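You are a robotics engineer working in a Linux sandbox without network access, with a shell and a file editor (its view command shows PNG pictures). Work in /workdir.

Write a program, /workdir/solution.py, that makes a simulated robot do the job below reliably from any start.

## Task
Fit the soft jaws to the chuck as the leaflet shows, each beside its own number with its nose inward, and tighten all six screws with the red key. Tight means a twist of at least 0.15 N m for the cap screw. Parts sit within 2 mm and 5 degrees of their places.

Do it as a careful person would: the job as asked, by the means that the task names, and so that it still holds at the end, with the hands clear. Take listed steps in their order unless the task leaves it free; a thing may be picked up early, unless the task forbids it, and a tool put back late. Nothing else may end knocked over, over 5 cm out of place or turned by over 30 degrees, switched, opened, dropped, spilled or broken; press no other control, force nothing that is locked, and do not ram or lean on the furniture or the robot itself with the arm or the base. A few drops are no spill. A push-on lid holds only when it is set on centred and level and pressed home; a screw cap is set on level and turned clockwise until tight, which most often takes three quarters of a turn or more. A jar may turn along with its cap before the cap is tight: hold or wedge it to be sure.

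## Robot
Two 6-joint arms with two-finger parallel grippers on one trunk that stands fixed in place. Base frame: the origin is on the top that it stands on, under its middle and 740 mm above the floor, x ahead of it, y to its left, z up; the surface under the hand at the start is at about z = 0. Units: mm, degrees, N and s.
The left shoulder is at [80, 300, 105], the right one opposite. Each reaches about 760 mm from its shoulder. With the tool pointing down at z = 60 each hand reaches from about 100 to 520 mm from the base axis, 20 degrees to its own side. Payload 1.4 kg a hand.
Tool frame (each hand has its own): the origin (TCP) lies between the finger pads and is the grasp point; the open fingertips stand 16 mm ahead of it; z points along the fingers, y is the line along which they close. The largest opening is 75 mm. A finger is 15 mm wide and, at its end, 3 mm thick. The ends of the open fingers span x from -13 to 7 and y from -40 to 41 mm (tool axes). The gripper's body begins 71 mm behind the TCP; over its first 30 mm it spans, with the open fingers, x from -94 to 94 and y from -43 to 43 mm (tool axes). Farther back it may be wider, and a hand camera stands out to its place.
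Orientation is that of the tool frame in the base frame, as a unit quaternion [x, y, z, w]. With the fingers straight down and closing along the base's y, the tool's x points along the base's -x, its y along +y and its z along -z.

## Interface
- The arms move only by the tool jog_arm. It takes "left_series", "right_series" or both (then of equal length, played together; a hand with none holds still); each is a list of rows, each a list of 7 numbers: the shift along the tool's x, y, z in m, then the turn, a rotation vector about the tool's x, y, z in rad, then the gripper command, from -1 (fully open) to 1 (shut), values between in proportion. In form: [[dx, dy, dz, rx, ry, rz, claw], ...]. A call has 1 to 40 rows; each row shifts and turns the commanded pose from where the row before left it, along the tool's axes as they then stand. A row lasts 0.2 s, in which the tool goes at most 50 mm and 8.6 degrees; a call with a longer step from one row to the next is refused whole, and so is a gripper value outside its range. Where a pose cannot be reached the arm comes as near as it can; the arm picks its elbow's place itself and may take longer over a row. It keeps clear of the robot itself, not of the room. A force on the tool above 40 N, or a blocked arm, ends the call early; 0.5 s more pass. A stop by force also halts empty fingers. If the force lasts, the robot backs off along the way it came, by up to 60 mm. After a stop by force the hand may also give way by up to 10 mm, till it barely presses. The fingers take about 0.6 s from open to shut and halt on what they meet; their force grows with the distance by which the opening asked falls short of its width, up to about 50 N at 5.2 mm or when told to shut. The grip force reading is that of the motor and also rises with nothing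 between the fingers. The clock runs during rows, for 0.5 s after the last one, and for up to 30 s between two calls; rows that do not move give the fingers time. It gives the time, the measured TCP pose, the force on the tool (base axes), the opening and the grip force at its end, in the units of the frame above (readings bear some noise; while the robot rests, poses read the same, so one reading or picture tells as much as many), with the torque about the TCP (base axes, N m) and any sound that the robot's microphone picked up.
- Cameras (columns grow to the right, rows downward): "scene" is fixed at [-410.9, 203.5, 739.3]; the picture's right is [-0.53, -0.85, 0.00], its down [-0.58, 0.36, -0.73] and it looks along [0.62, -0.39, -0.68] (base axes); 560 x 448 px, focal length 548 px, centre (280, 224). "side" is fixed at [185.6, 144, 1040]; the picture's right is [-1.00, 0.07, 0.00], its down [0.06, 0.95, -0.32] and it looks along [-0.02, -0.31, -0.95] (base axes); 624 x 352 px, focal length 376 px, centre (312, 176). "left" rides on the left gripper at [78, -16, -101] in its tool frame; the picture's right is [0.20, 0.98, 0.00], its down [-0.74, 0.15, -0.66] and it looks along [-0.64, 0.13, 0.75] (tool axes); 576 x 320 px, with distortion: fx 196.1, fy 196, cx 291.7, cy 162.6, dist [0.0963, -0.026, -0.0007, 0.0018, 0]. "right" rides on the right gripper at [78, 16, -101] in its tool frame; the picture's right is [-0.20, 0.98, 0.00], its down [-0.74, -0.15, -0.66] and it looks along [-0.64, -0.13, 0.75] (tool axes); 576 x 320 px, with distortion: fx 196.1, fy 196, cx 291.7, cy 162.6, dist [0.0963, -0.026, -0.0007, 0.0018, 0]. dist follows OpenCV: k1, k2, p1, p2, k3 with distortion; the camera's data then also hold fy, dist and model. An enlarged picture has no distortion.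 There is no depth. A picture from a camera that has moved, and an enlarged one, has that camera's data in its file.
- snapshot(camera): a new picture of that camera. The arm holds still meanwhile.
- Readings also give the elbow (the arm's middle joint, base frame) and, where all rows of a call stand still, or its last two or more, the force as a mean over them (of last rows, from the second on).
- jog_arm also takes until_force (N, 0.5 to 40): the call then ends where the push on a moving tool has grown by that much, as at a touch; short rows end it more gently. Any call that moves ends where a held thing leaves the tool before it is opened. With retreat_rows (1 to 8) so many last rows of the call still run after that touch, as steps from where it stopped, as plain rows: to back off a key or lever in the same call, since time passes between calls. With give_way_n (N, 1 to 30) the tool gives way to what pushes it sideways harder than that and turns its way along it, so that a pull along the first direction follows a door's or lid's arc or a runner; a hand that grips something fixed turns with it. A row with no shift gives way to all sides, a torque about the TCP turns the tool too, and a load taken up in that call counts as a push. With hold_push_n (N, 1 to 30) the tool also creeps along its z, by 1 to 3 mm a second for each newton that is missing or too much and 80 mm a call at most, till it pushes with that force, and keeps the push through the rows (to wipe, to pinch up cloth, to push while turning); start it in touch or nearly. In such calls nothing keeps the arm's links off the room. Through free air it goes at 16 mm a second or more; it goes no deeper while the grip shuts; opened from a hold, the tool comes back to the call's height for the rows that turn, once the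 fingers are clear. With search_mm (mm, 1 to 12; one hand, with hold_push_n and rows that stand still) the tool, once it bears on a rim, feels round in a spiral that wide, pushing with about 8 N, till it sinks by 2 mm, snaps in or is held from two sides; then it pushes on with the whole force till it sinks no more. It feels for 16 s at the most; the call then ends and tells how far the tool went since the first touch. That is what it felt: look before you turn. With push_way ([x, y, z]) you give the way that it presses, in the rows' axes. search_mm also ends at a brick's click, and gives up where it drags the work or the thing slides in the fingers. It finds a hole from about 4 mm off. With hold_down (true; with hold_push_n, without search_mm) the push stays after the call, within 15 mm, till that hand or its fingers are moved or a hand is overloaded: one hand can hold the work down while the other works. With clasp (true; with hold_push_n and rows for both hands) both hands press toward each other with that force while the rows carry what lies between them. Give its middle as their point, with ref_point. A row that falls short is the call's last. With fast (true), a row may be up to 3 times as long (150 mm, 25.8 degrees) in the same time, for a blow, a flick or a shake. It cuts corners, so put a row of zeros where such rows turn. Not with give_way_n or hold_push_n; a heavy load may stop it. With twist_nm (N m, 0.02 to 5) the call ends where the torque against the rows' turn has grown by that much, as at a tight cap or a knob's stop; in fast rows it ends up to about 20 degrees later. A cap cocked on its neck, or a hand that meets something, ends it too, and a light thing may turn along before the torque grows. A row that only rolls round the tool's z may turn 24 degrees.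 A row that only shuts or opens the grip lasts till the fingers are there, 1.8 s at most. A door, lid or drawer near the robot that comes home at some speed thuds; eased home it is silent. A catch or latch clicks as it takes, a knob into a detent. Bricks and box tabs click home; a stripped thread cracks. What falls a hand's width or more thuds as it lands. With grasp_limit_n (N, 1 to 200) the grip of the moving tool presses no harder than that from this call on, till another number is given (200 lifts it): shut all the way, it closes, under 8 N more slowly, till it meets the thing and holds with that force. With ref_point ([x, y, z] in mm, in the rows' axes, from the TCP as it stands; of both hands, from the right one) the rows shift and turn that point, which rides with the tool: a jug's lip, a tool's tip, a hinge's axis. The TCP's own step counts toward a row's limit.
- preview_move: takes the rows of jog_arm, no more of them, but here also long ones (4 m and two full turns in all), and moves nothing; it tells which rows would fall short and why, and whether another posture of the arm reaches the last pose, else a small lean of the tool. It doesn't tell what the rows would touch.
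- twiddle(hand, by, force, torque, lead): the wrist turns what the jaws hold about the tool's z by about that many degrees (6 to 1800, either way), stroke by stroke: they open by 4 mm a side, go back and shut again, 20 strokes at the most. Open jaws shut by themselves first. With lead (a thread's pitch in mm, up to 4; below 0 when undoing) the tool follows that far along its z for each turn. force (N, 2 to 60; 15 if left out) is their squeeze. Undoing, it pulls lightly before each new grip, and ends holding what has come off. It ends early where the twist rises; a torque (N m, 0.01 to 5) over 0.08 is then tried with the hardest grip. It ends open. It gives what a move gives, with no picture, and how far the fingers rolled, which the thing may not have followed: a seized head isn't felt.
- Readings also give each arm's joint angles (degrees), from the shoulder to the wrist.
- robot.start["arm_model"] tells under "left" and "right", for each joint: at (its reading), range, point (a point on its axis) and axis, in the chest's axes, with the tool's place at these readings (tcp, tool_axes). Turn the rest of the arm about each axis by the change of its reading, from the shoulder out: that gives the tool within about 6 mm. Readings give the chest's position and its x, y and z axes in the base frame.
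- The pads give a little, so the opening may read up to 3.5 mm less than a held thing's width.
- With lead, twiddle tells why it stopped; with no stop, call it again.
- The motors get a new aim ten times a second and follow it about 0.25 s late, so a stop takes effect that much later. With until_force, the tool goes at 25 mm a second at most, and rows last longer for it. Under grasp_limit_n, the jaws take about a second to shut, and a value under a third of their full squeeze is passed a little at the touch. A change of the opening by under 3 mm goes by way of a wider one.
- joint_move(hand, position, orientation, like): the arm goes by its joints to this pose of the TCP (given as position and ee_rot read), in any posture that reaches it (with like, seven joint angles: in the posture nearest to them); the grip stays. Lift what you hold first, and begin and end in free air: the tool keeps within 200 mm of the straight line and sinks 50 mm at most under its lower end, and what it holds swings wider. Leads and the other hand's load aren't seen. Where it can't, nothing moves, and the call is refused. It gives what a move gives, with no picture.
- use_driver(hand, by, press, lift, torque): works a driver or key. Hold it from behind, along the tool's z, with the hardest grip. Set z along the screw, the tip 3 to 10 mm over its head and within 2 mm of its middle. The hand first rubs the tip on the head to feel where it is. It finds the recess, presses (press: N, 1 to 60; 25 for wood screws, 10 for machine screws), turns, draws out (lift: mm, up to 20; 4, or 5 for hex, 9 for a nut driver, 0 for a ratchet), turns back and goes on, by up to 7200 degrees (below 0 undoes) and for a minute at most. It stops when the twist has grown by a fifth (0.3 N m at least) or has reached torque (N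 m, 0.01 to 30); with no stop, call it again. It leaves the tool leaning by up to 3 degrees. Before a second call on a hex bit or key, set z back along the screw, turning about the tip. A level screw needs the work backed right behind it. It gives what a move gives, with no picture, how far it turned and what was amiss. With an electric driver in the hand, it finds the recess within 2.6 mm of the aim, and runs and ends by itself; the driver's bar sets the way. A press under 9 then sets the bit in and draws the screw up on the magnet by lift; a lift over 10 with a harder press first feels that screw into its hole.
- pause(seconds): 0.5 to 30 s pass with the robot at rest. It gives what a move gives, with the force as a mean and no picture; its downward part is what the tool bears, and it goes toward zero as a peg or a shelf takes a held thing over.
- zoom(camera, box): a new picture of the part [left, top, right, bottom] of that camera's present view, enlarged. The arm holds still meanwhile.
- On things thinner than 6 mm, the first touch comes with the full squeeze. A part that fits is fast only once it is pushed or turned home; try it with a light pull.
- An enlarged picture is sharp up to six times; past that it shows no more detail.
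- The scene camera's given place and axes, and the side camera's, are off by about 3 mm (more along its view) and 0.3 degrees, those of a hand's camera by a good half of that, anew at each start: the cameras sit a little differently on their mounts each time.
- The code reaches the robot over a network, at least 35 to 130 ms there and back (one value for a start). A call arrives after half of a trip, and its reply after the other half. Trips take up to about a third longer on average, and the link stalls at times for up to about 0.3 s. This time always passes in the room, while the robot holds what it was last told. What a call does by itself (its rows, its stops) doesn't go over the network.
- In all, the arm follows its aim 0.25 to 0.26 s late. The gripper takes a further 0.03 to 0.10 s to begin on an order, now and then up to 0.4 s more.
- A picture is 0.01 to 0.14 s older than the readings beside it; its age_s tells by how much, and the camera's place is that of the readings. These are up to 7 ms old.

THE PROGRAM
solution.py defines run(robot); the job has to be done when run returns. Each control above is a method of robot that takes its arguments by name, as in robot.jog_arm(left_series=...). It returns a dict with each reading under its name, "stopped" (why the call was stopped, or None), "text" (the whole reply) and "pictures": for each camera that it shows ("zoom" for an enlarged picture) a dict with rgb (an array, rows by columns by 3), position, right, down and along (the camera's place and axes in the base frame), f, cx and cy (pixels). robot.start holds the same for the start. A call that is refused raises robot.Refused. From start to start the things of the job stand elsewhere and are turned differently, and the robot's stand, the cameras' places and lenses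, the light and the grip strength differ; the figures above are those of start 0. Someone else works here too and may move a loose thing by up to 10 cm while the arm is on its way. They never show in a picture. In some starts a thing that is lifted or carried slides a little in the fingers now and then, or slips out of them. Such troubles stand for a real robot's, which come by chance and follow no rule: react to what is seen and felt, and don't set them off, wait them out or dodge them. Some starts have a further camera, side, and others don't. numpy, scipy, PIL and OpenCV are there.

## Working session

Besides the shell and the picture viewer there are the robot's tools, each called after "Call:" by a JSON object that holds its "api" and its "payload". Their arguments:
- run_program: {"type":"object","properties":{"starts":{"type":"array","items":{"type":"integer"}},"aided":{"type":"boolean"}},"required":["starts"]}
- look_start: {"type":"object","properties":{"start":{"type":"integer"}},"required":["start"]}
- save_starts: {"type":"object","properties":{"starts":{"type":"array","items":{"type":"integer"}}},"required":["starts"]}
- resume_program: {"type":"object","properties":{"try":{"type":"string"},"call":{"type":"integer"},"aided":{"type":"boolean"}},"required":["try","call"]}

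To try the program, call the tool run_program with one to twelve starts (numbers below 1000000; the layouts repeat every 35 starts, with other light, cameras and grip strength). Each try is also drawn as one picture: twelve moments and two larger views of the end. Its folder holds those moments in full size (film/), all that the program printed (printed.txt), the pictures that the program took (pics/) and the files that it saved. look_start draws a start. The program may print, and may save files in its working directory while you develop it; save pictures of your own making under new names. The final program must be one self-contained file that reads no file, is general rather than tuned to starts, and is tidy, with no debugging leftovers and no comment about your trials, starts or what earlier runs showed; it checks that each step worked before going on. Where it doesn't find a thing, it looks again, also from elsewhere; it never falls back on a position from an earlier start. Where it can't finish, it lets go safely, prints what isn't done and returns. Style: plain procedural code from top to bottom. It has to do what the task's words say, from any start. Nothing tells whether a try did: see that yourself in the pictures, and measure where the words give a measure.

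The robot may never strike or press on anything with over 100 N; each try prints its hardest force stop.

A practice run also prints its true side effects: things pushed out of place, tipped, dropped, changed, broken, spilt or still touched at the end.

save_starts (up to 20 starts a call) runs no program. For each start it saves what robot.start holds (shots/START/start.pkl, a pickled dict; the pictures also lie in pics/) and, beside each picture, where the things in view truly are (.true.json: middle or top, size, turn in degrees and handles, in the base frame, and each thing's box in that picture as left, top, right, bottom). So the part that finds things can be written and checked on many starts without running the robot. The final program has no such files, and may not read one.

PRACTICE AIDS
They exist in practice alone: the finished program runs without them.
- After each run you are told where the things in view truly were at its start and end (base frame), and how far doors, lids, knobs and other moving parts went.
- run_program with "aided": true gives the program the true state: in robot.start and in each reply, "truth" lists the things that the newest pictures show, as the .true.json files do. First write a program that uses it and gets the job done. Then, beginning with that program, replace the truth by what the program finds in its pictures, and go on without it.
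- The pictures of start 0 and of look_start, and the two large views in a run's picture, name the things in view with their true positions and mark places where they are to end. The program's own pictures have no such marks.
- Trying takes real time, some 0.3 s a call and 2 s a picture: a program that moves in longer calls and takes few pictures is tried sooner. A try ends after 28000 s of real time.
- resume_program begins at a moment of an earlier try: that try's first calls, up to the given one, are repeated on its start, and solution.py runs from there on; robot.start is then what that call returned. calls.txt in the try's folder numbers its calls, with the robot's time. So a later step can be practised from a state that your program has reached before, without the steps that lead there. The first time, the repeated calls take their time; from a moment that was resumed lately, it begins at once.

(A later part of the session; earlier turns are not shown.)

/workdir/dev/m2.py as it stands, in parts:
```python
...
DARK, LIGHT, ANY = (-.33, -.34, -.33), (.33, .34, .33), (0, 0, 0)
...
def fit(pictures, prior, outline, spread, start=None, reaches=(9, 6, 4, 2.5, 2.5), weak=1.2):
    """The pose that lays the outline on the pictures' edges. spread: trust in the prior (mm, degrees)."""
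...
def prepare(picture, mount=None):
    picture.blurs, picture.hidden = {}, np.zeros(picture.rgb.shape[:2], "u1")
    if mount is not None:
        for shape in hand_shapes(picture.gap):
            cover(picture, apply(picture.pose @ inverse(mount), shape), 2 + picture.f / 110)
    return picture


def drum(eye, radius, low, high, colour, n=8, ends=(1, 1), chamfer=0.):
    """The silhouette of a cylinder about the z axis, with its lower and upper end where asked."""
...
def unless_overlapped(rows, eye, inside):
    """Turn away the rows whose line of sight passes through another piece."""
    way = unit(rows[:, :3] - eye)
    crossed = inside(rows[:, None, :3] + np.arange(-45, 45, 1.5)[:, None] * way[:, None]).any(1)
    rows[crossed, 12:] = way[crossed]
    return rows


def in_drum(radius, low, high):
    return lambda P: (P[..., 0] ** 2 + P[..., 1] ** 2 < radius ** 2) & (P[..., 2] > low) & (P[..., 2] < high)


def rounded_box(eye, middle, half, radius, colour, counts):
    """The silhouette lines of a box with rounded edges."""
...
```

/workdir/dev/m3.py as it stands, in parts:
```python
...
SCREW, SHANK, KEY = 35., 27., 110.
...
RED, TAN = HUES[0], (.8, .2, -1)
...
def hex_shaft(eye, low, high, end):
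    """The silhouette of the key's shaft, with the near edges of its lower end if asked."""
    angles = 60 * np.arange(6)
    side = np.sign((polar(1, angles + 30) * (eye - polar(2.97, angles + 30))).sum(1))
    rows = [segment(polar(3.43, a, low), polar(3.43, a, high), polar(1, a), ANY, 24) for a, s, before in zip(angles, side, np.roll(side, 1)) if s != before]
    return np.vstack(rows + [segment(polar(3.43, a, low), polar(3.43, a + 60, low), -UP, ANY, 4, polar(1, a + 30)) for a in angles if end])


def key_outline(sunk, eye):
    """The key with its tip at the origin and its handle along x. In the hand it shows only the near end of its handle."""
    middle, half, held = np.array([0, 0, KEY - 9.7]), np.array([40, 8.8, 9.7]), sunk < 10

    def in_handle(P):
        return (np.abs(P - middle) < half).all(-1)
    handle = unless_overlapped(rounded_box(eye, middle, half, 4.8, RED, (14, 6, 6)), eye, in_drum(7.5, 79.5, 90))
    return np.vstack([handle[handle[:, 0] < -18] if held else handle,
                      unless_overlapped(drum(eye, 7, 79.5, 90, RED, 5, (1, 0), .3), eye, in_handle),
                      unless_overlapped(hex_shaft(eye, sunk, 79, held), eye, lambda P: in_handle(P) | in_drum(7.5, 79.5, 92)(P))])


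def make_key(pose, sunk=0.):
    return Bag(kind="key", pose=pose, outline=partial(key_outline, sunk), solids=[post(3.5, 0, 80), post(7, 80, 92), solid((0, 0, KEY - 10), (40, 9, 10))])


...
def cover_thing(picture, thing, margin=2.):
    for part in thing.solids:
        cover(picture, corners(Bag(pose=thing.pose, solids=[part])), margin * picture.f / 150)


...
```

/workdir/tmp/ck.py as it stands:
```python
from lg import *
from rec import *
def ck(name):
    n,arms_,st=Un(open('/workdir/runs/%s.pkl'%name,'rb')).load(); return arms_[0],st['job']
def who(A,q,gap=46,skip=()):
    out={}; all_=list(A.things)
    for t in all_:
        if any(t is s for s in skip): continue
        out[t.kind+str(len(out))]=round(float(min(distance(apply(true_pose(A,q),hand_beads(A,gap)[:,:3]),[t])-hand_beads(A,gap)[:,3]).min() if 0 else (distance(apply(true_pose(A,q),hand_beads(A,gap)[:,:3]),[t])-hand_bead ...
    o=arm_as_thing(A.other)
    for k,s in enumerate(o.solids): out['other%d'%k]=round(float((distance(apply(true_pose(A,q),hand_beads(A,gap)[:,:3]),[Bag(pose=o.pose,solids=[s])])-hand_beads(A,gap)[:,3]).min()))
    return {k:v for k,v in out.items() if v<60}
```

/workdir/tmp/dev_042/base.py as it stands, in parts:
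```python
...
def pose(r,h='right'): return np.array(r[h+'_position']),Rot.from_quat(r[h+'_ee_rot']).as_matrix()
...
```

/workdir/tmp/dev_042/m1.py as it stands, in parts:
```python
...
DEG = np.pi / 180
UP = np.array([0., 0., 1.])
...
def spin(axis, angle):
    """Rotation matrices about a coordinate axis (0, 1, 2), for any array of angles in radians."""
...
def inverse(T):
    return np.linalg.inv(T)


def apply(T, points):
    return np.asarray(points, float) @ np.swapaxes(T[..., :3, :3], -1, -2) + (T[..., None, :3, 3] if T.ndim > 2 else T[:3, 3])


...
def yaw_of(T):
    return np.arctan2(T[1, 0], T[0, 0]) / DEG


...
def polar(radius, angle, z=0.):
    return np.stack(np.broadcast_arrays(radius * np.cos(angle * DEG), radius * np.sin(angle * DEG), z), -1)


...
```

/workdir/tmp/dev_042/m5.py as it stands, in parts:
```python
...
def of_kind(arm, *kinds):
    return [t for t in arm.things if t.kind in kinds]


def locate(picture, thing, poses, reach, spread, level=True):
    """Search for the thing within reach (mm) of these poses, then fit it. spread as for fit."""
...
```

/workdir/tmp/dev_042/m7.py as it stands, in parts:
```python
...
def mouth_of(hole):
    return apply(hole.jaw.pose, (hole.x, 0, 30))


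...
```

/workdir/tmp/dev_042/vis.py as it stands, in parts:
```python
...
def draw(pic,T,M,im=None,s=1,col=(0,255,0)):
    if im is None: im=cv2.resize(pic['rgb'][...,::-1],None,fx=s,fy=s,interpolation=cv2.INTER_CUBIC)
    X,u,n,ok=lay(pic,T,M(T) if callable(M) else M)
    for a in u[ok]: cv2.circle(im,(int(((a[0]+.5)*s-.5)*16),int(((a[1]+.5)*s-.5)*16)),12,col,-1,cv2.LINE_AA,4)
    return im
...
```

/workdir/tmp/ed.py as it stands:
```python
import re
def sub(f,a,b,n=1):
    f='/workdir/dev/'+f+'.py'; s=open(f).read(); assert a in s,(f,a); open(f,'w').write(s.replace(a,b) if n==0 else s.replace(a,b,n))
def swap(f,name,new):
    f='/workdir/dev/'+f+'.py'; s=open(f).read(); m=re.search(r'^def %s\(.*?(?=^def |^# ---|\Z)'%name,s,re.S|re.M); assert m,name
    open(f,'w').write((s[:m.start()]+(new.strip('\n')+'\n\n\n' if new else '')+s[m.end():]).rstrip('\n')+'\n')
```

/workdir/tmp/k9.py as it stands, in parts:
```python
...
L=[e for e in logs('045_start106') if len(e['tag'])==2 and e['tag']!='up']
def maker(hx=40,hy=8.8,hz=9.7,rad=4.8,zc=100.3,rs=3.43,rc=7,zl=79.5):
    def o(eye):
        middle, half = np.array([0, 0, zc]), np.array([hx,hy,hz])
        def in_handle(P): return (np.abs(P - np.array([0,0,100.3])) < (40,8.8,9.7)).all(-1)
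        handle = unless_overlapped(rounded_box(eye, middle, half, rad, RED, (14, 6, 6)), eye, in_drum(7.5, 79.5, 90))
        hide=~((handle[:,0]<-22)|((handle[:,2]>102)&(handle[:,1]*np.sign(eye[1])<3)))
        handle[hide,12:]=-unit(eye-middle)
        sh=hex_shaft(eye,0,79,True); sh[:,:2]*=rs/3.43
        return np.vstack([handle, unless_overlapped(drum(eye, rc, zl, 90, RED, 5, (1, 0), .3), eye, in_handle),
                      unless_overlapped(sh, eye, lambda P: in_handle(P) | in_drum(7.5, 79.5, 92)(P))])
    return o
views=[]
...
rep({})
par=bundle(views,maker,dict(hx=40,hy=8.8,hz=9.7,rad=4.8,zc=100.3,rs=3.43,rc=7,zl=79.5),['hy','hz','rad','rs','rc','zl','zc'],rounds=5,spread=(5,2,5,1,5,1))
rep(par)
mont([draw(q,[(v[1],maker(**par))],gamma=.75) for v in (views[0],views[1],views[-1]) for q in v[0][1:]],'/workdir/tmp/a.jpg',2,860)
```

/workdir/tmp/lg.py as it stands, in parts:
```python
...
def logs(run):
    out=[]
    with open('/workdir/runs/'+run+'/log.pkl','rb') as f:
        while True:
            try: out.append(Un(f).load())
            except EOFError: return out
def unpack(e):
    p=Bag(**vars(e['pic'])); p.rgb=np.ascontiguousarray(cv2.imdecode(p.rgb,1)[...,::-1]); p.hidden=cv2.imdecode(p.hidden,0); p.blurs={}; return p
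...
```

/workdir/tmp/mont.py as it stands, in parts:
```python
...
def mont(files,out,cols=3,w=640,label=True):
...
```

View /workdir/tmp/a.jpg

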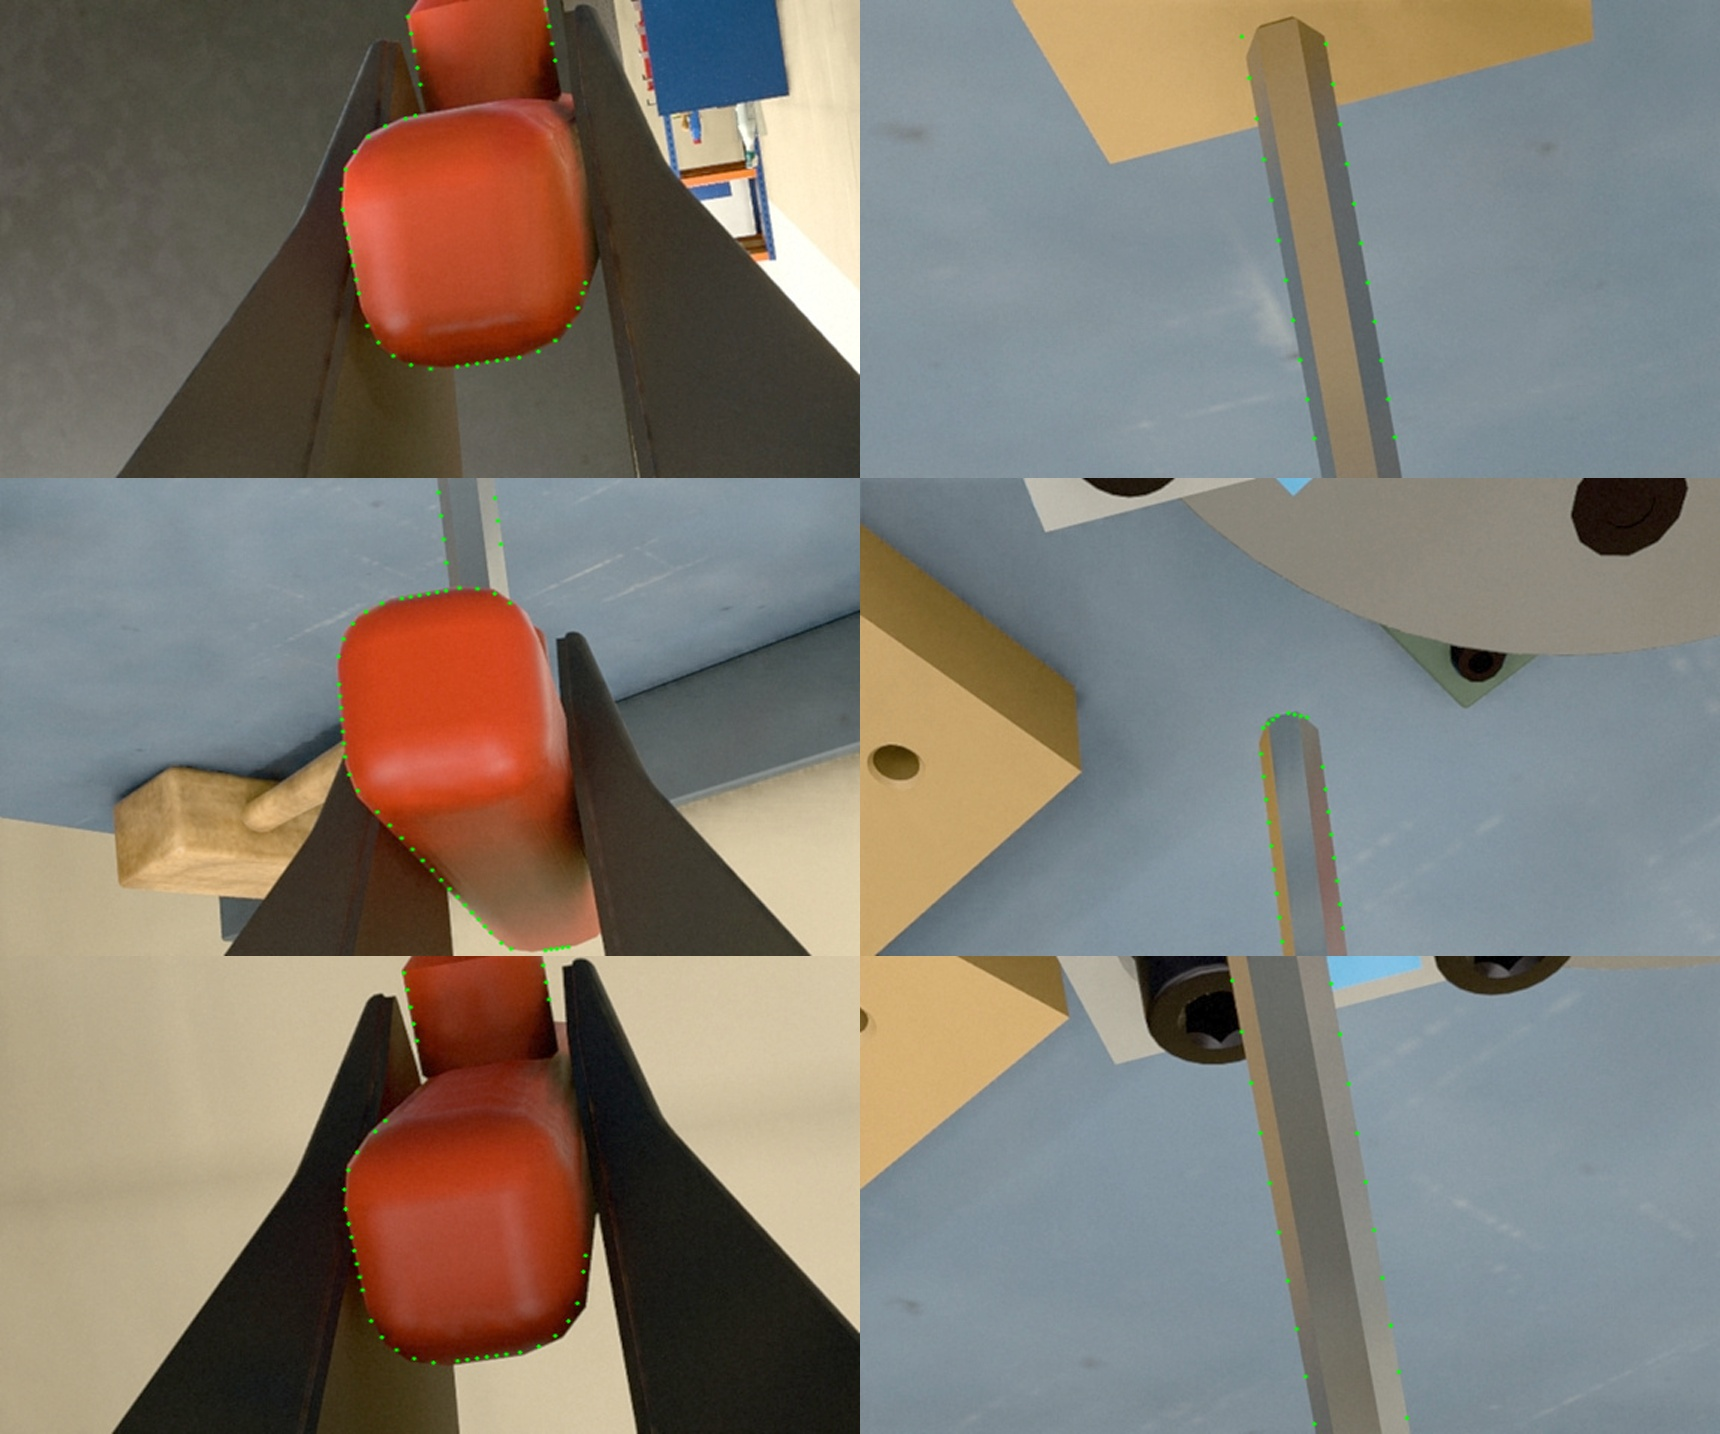

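```bash
cd /workdir/tmp; python - <<'E'
from ed import *
sub('m3',"angles = 60 * np.arange(6)","angles = 30 + 60 * np.arange(6)")
sub('m3',"-UP, ANY, 4, polar(1, a + 30))","-UP, ANY, 6, polar(1, a + 30))")
s=open('k9.py').read()
s=s.replace("def maker(hx=40,hy=8.8,hz=9.7,rad=4.8,zc=100.3,rs=3.43,rc=7,zl=79.5)","def maker(hx=40,hy=8.73,hz=9.8,rad=6,zc=100.3,rs=3.43,rc=7,zl=79.5)").replace("dict(hx=40,hy=8.8,hz=9.7,rad=4.8","dict(hx=40,hy=8.73,hz=9.8,rad=6").replace("['hy',","['hx','hy',")
s=s.replace("mont([draw(q,[(v[1],maker(**par))],gamma=.75) for v in (views[0],views[1],views[-1]) for q in v[0][1:]],'/workdir/tmp/a.jpg',2,860)","mont([draw(v[0][2],[(v[1],maker(**par))],gamma=.75,s=2)[130:530,350:800] for v in views[1:-1]],'/workdir/tmp/a.jpg',4,450)")
open('k9.py','w').write(s)
E
python k9.py
```

```text
432 aw 0.83 142 tip in tool [74.84 -0.66 60.81] handle [-8.12  0.49  4.99] tilt -123.9 y axis [ 0.73 57.29  0.09] [0.64 0.09 0.22 0.07 0.45 0.15]
445 bw 0.95 185 tip in tool [46.79  0.03 87.68] handle [-8.43  0.38  4.31] tilt -146.5 y axis [ 0.08 57.3   0.2 ] [0.11 0.04 0.09 0.05 0.05 0.12]
450 cw 0.94 188 tip in tool [46.91  0.11 87.61] handle [-8.39  0.41  4.3 ] tilt -146.4 y axis [-0.12 57.29  0.29] [0.13 0.04 0.09 0.05 0.05 0.11]
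456 cw 0.93 186 tip in tool [46.9   0.07 87.64] handle [-8.44  0.42  4.35] tilt -146.4 y axis [-0.06 57.3   0.28] [0.12 0.04 0.09 0.05 0.05 0.11]
462 cw 0.93 186 tip in tool [46.83  0.04 87.65] handle [-8.44  0.44  4.31] tilt -146.5 y axis [ 0.05 57.3   0.23] [0.12 0.05 0.09 0.05 0.05 0.11]
468 cw 0.86 173 tip in tool [46.99  0.16 87.45] handle [-8.42  0.38  4.2 ] tilt -146.4 y axis [-0.09 57.3   0.22] [0.13 0.05 0.09 0.05 0.05 0.11]
474 cw 0.94 186 tip in tool [46.81  0.05 87.7 ] handle [-8.51  0.41  4.4 ] tilt -146.4 y axis [ 0.1  57.3   0.18] [0.12 0.04 0.09 0.05 0.05 0.11]
480 cw 0.92 180 tip in tool [46.84  0.05 87.62] handle [-8.43  0.46  4.29] tilt -146.4 y axis [ 0.04 57.3   0.26] [0.11 0.04 0.08 0.05 0.05 0.11]
494 dw 0.86 130 tip in tool [80.32  0.41 52.17] handle [-8.35  0.41  5.94] tilt -117.5 y axis [ 0.29 57.29 -0.57] [0.44 0.07 0.14 0.08 0.39 0.18]
share [0.86 0.98 0.96 0.95 0.94 0.87 0.94 0.9  0.9 ] {'hx': 39.33, 'hy': 8.9, 'hz': 10.01, 'rad': 6.06, 'rs': 3.44, 'rc': 6.96, 'zl': 78.76, 'zc': 100.15}
sd [0.64 0.07 0.08 0.09 0.02 0.06 0.47 0.58]
432 aw 0.85 177 tip in tool [73.   -0.91 62.06] handle [-8.78  0.51  4.53] tilt -125.1 y axis [ 0.87 57.29  0.18] [0.08 0.03 0.05 0.05 0.16 0.14]
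445 bw 0.98 192 tip in tool [46.79  0.02 87.62] handle [-8.39  0.5   4.22] tilt -146.5 y axis [ 0.27 57.29  0.15] [0.1  0.04 0.08 0.05 0.04 0.11]
450 cw 0.96 192 tip in tool [46.89  0.08 87.58] handle [-8.41  0.5   4.27] tilt -146.4 y axis [ 0.1  57.3   0.23] [0.13 0.04 0.08 0.05 0.05 0.11]
456 cw 0.96 192 tip in tool [46.87  0.04 87.62] handle [-8.44  0.51  4.31] tilt -146.4 y axis [ 0.13 57.3   0.23] [0.12 0.04 0.08 0.05 0.04 0.11]
462 cw 0.94 189 tip in tool [46.82  0.03 87.6 ] handle [-8.44  0.53  4.25] tilt -146.5 y axis [ 0.26 57.29  0.17] [0.12 0.04 0.08 0.05 0.05 0.11]
468 cw 0.87 174 tip in tool [46.96  0.12 87.44] handle [-8.4   0.48  4.16] tilt -146.4 y axis [ 0.12 57.3   0.17] [0.12 0.05 0.08 0.05 0.05 0.1 ]
474 cw 0.94 187 tip in tool [46.8   0.04 87.65] handle [-8.47  0.5   4.32] tilt -146.4 y axis [ 0.26 57.29  0.14] [0.11 0.04 0.08 0.05 0.04 0.1 ]
480 cw 0.91 180 tip in tool [46.84  0.03 87.57] handle [-8.41  0.54  4.22] tilt -146.5 y axis [ 0.21 57.3   0.21] [0.11 0.04 0.08 0.05 0.05 0.11]
494 dw 0.88 133 tip in tool [79.12  0.27 53.03] handle [-9.37  0.21  6.45] tilt -117.8 y axis [ 0.32 57.29 -0.68] [0.44 0.07 0.14 0.07 0.32 0.17]
```

View /workdir/tmp/a.jpg

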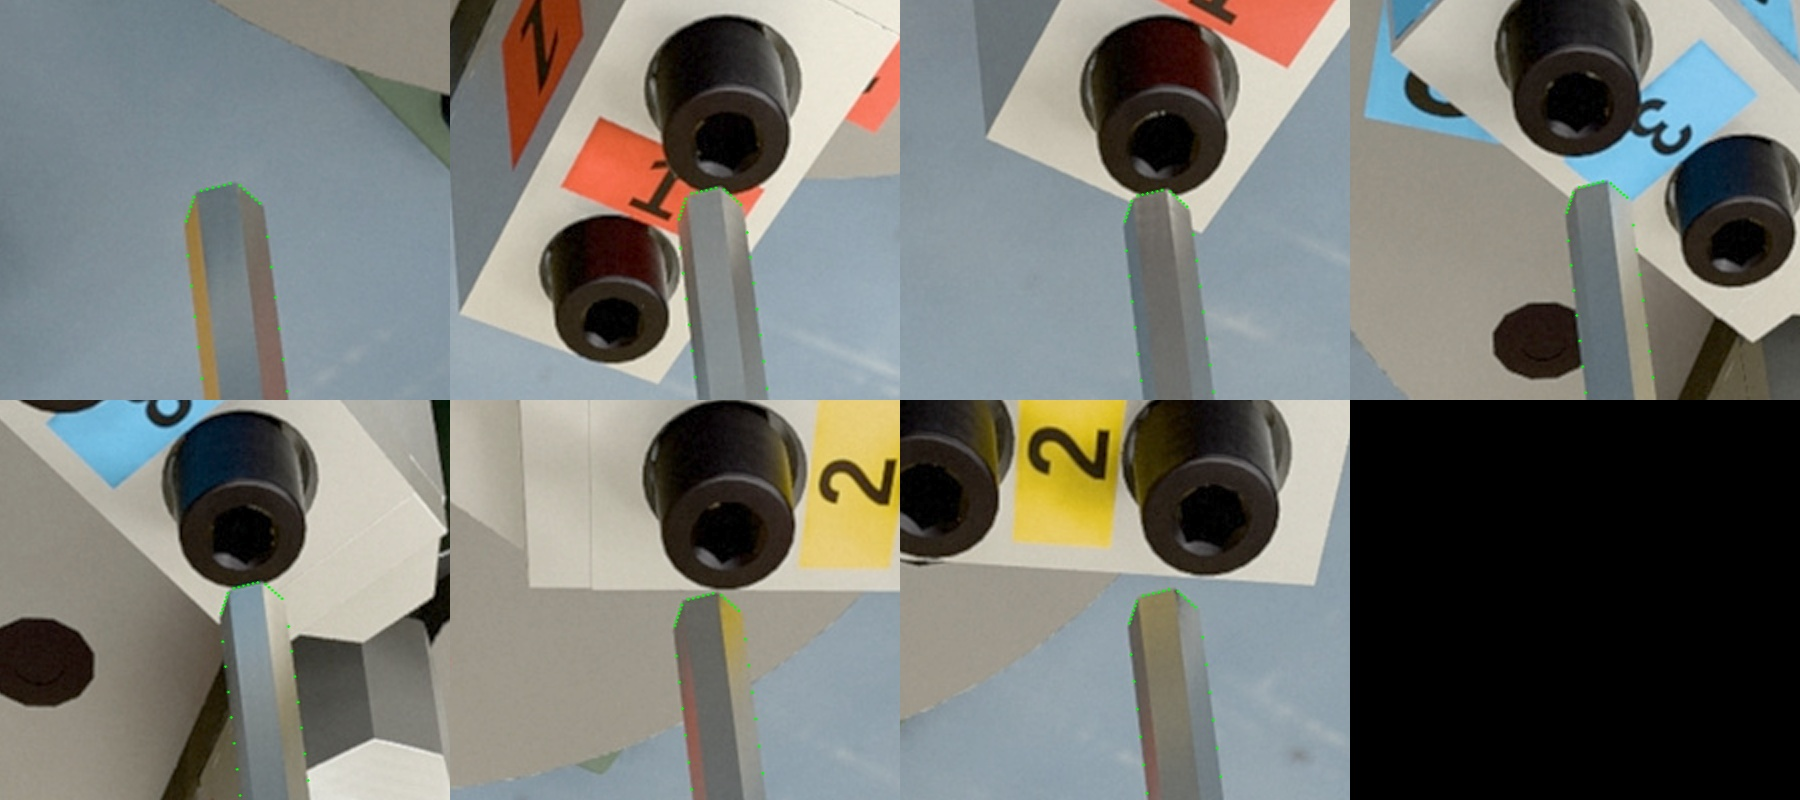

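```bash
cd /workdir/tmp; python - <<'E'
from ed import *
swap('m3','key_outline','''
def key_outline(sunk, eye):
    """The key with its tip at the origin and its handle along x. In the hand, the fingers hide a part of the handle."""
    middle, half = np.array([0, 0, KEY - 10]), np.array([39.8, 8.9, 10])

    def in_handle(P):
        return (np.abs(P - middle) < half).all(-1)
    handle = unless_overlapped(rounded_box(eye, middle, half, 6, RED, (14, 6, 6)), eye, in_drum(7.5, 79, 90))
    shown = (sunk > 10) | (handle[:, 0] < -22) | (handle[:, 2] > KEY - 8) & (handle[:, 1] * np.sign(eye[1]) < 3)
    return np.vstack([handle[shown], unless_overlapped(drum(eye, 7, 79, 90, RED, 5, (1, 0), .3), eye, in_handle),
                      unless_overlapped(hex_shaft(eye, sunk, 79, sunk == 0), eye, lambda P: in_handle(P) | in_drum(7.5, 79, 92)(P))])
''')
sub('m3',"3.43","3.45",0)
E
cat > k10.py <<'E'
from ck import *
A,job=ck('042_start106/s16')
L=[e for e in logs('045_start106') if len(e['tag'])==2 and e['tag'][0]=='c']
ims=[]
for i,hole in zip(range(0,len(L),3),job.holes):
    w,h,t=[unpack(e) for e in L[i:i+3]]; tool=w.pose@inverse(A.mount); out=[]
    for sunk,pics in ((0,[w,h,t]),(0,[w,t]),(0,[h,t]),(0,[w]),(6,[h,t]),(6,[w,t]),(6,[w])):
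        key=make_key(L[i]['pose'],sunk)
        f=locate(pics[0],key,[key.pose],4,(5,2,5,1,5,1),False)
        f=fit(pics,f.pose,key.outline,(5,2,5,1,5,1),reaches=(5,3,2.5,2.5))
        out.append('%.2f %s'%(f.share,(inverse(tool)@f.pose)[:3,3].round(1)))
        if len(out)==1: K=make_key(f.pose)
    print(*out,sep=' | '); out=[]
    for p in (t,w):
        p=prepare(p,A.mount)
        for s in of_kind(A,'screw')+[K]: cover_thing(p,s,1.)
        f=locate(p,hole.jaw,[hole.jaw.pose],6,(6,6,6,1.5,1.5,2),False)
        m=apply(f.pose,(hole.x,0,30)); out.append('%.2f %d %s %s'%(f.share,f.count,(spin(2,-yaw_of(K.pose)*DEG)@(m-mouth_of(hole))).round(1),f.doubt[:3].round(1)))
        if p is t: ims.append(draw(p,[(f.pose,hole.jaw.outline)],gamma=.75))
    print('    jaw',*out,sep=' | ')
mont(ims,'/workdir/tmp/a.jpg',3,576)
E
python k10.py
```

```text
0.83 [49.9  0.4 84.2] | 0.87 [49.9  0.4 84.3] | 0.96 [46.9  0.1 87.4] | 0.91 [49.8  0.4 84.3] | 0.94 [46.5 -0.  87.8] | 0.99 [46.3 -0.1 88.1] | 0.98 [46.1 -0.2 88.2]
    jaw | 0.95 42 [-0.7  0.1 -0.5] [0.5 0.3 0.5] | 0.97 33 [-0.2 -0.2 -0.7] [1.6 0.8 1.6]
0.95 [46.9  0.1 87.4] | 0.95 [46.9  0.  87.6] | 0.93 [46.9  0.1 87.4] | 0.96 [47.   0.1 87.5] | 0.96 [46.7  0.  87.6] | 0.98 [46.2 -0.1 88.2] | 0.99 [45.7 -0.2 88.7]
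    jaw | 1.00 34 [ 0.5  0.7 -0.4] [0.8 0.5 0.8] | 1.00 28 [ 0.6  0.7 -0.5] [1.4 1.  1.5]
0.85 [49.9  0.5 84.2] | 0.87 [49.9  0.5 84.4] | 0.95 [46.8  0.  87.4] | 0.95 [50.   0.5 84.2] | 0.96 [47.   0.1 87.3] | 0.98 [47.1  0.  87.2] | 0.98 [46.8 -0.1 87.5]
    jaw | 0.89 49 [-1.2  1.   0.5] [0.4 0.2 0.4] | 0.94 47 [-1.4  0.9  0.7] [0.9 0.5 1. ]
0.74 [50.4  0.4 83.6] | 0.72 [50.5  0.4 83.6] | 0.88 [47.   0.1 87.3] | 0.82 [50.4  0.3 83.6] | 0.92 [46.8  0.1 87.4] | 0.91 [45.2 -0.2 89.1] | 0.91 [45.6 -0.2 88.7]
    jaw | 1.00 37 [-1.1  0.3 -0.3] [0.7 0.5 0.8] | 1.00 28 [-1.3  0.3  0. ] [1.5 1.2 1.7]
0.94 [46.8  0.  87.5] | 0.89 [47.4  0.1 87. ] | 0.94 [46.8  0.  87.4] | 0.94 [47.4  0.2 86.9] | 0.93 [46.8  0.1 87.5] | 0.99 [46.2 -0.1 88.2] | 0.99 [45.7 -0.2 88.6]
    jaw | 0.96 55 [ 0.6  0.5 -0.9] [0.2 0.4 0.2] | 1.00 42 [ 0.4  0.5 -0.6] [0.4 0.8 0.6]
0.79 [48.7  0.4 85.4] | 0.81 [48.8  0.4 85.5] | 0.89 [46.9  0.1 87.4] | 0.87 [48.8  0.4 85.5] | 0.86 [46.9  0.1 87.3] | 0.99 [46.3 -0.1 88. ] | 0.99 [46.  -0.1 88.3]
    jaw | 0.92 45 [ 0.2 -0.1 -0.8] [0.1 0.3 0.3] | 0.97 37 [-0.2  0.  -0.4] [0.3 0.8 0.7]
```

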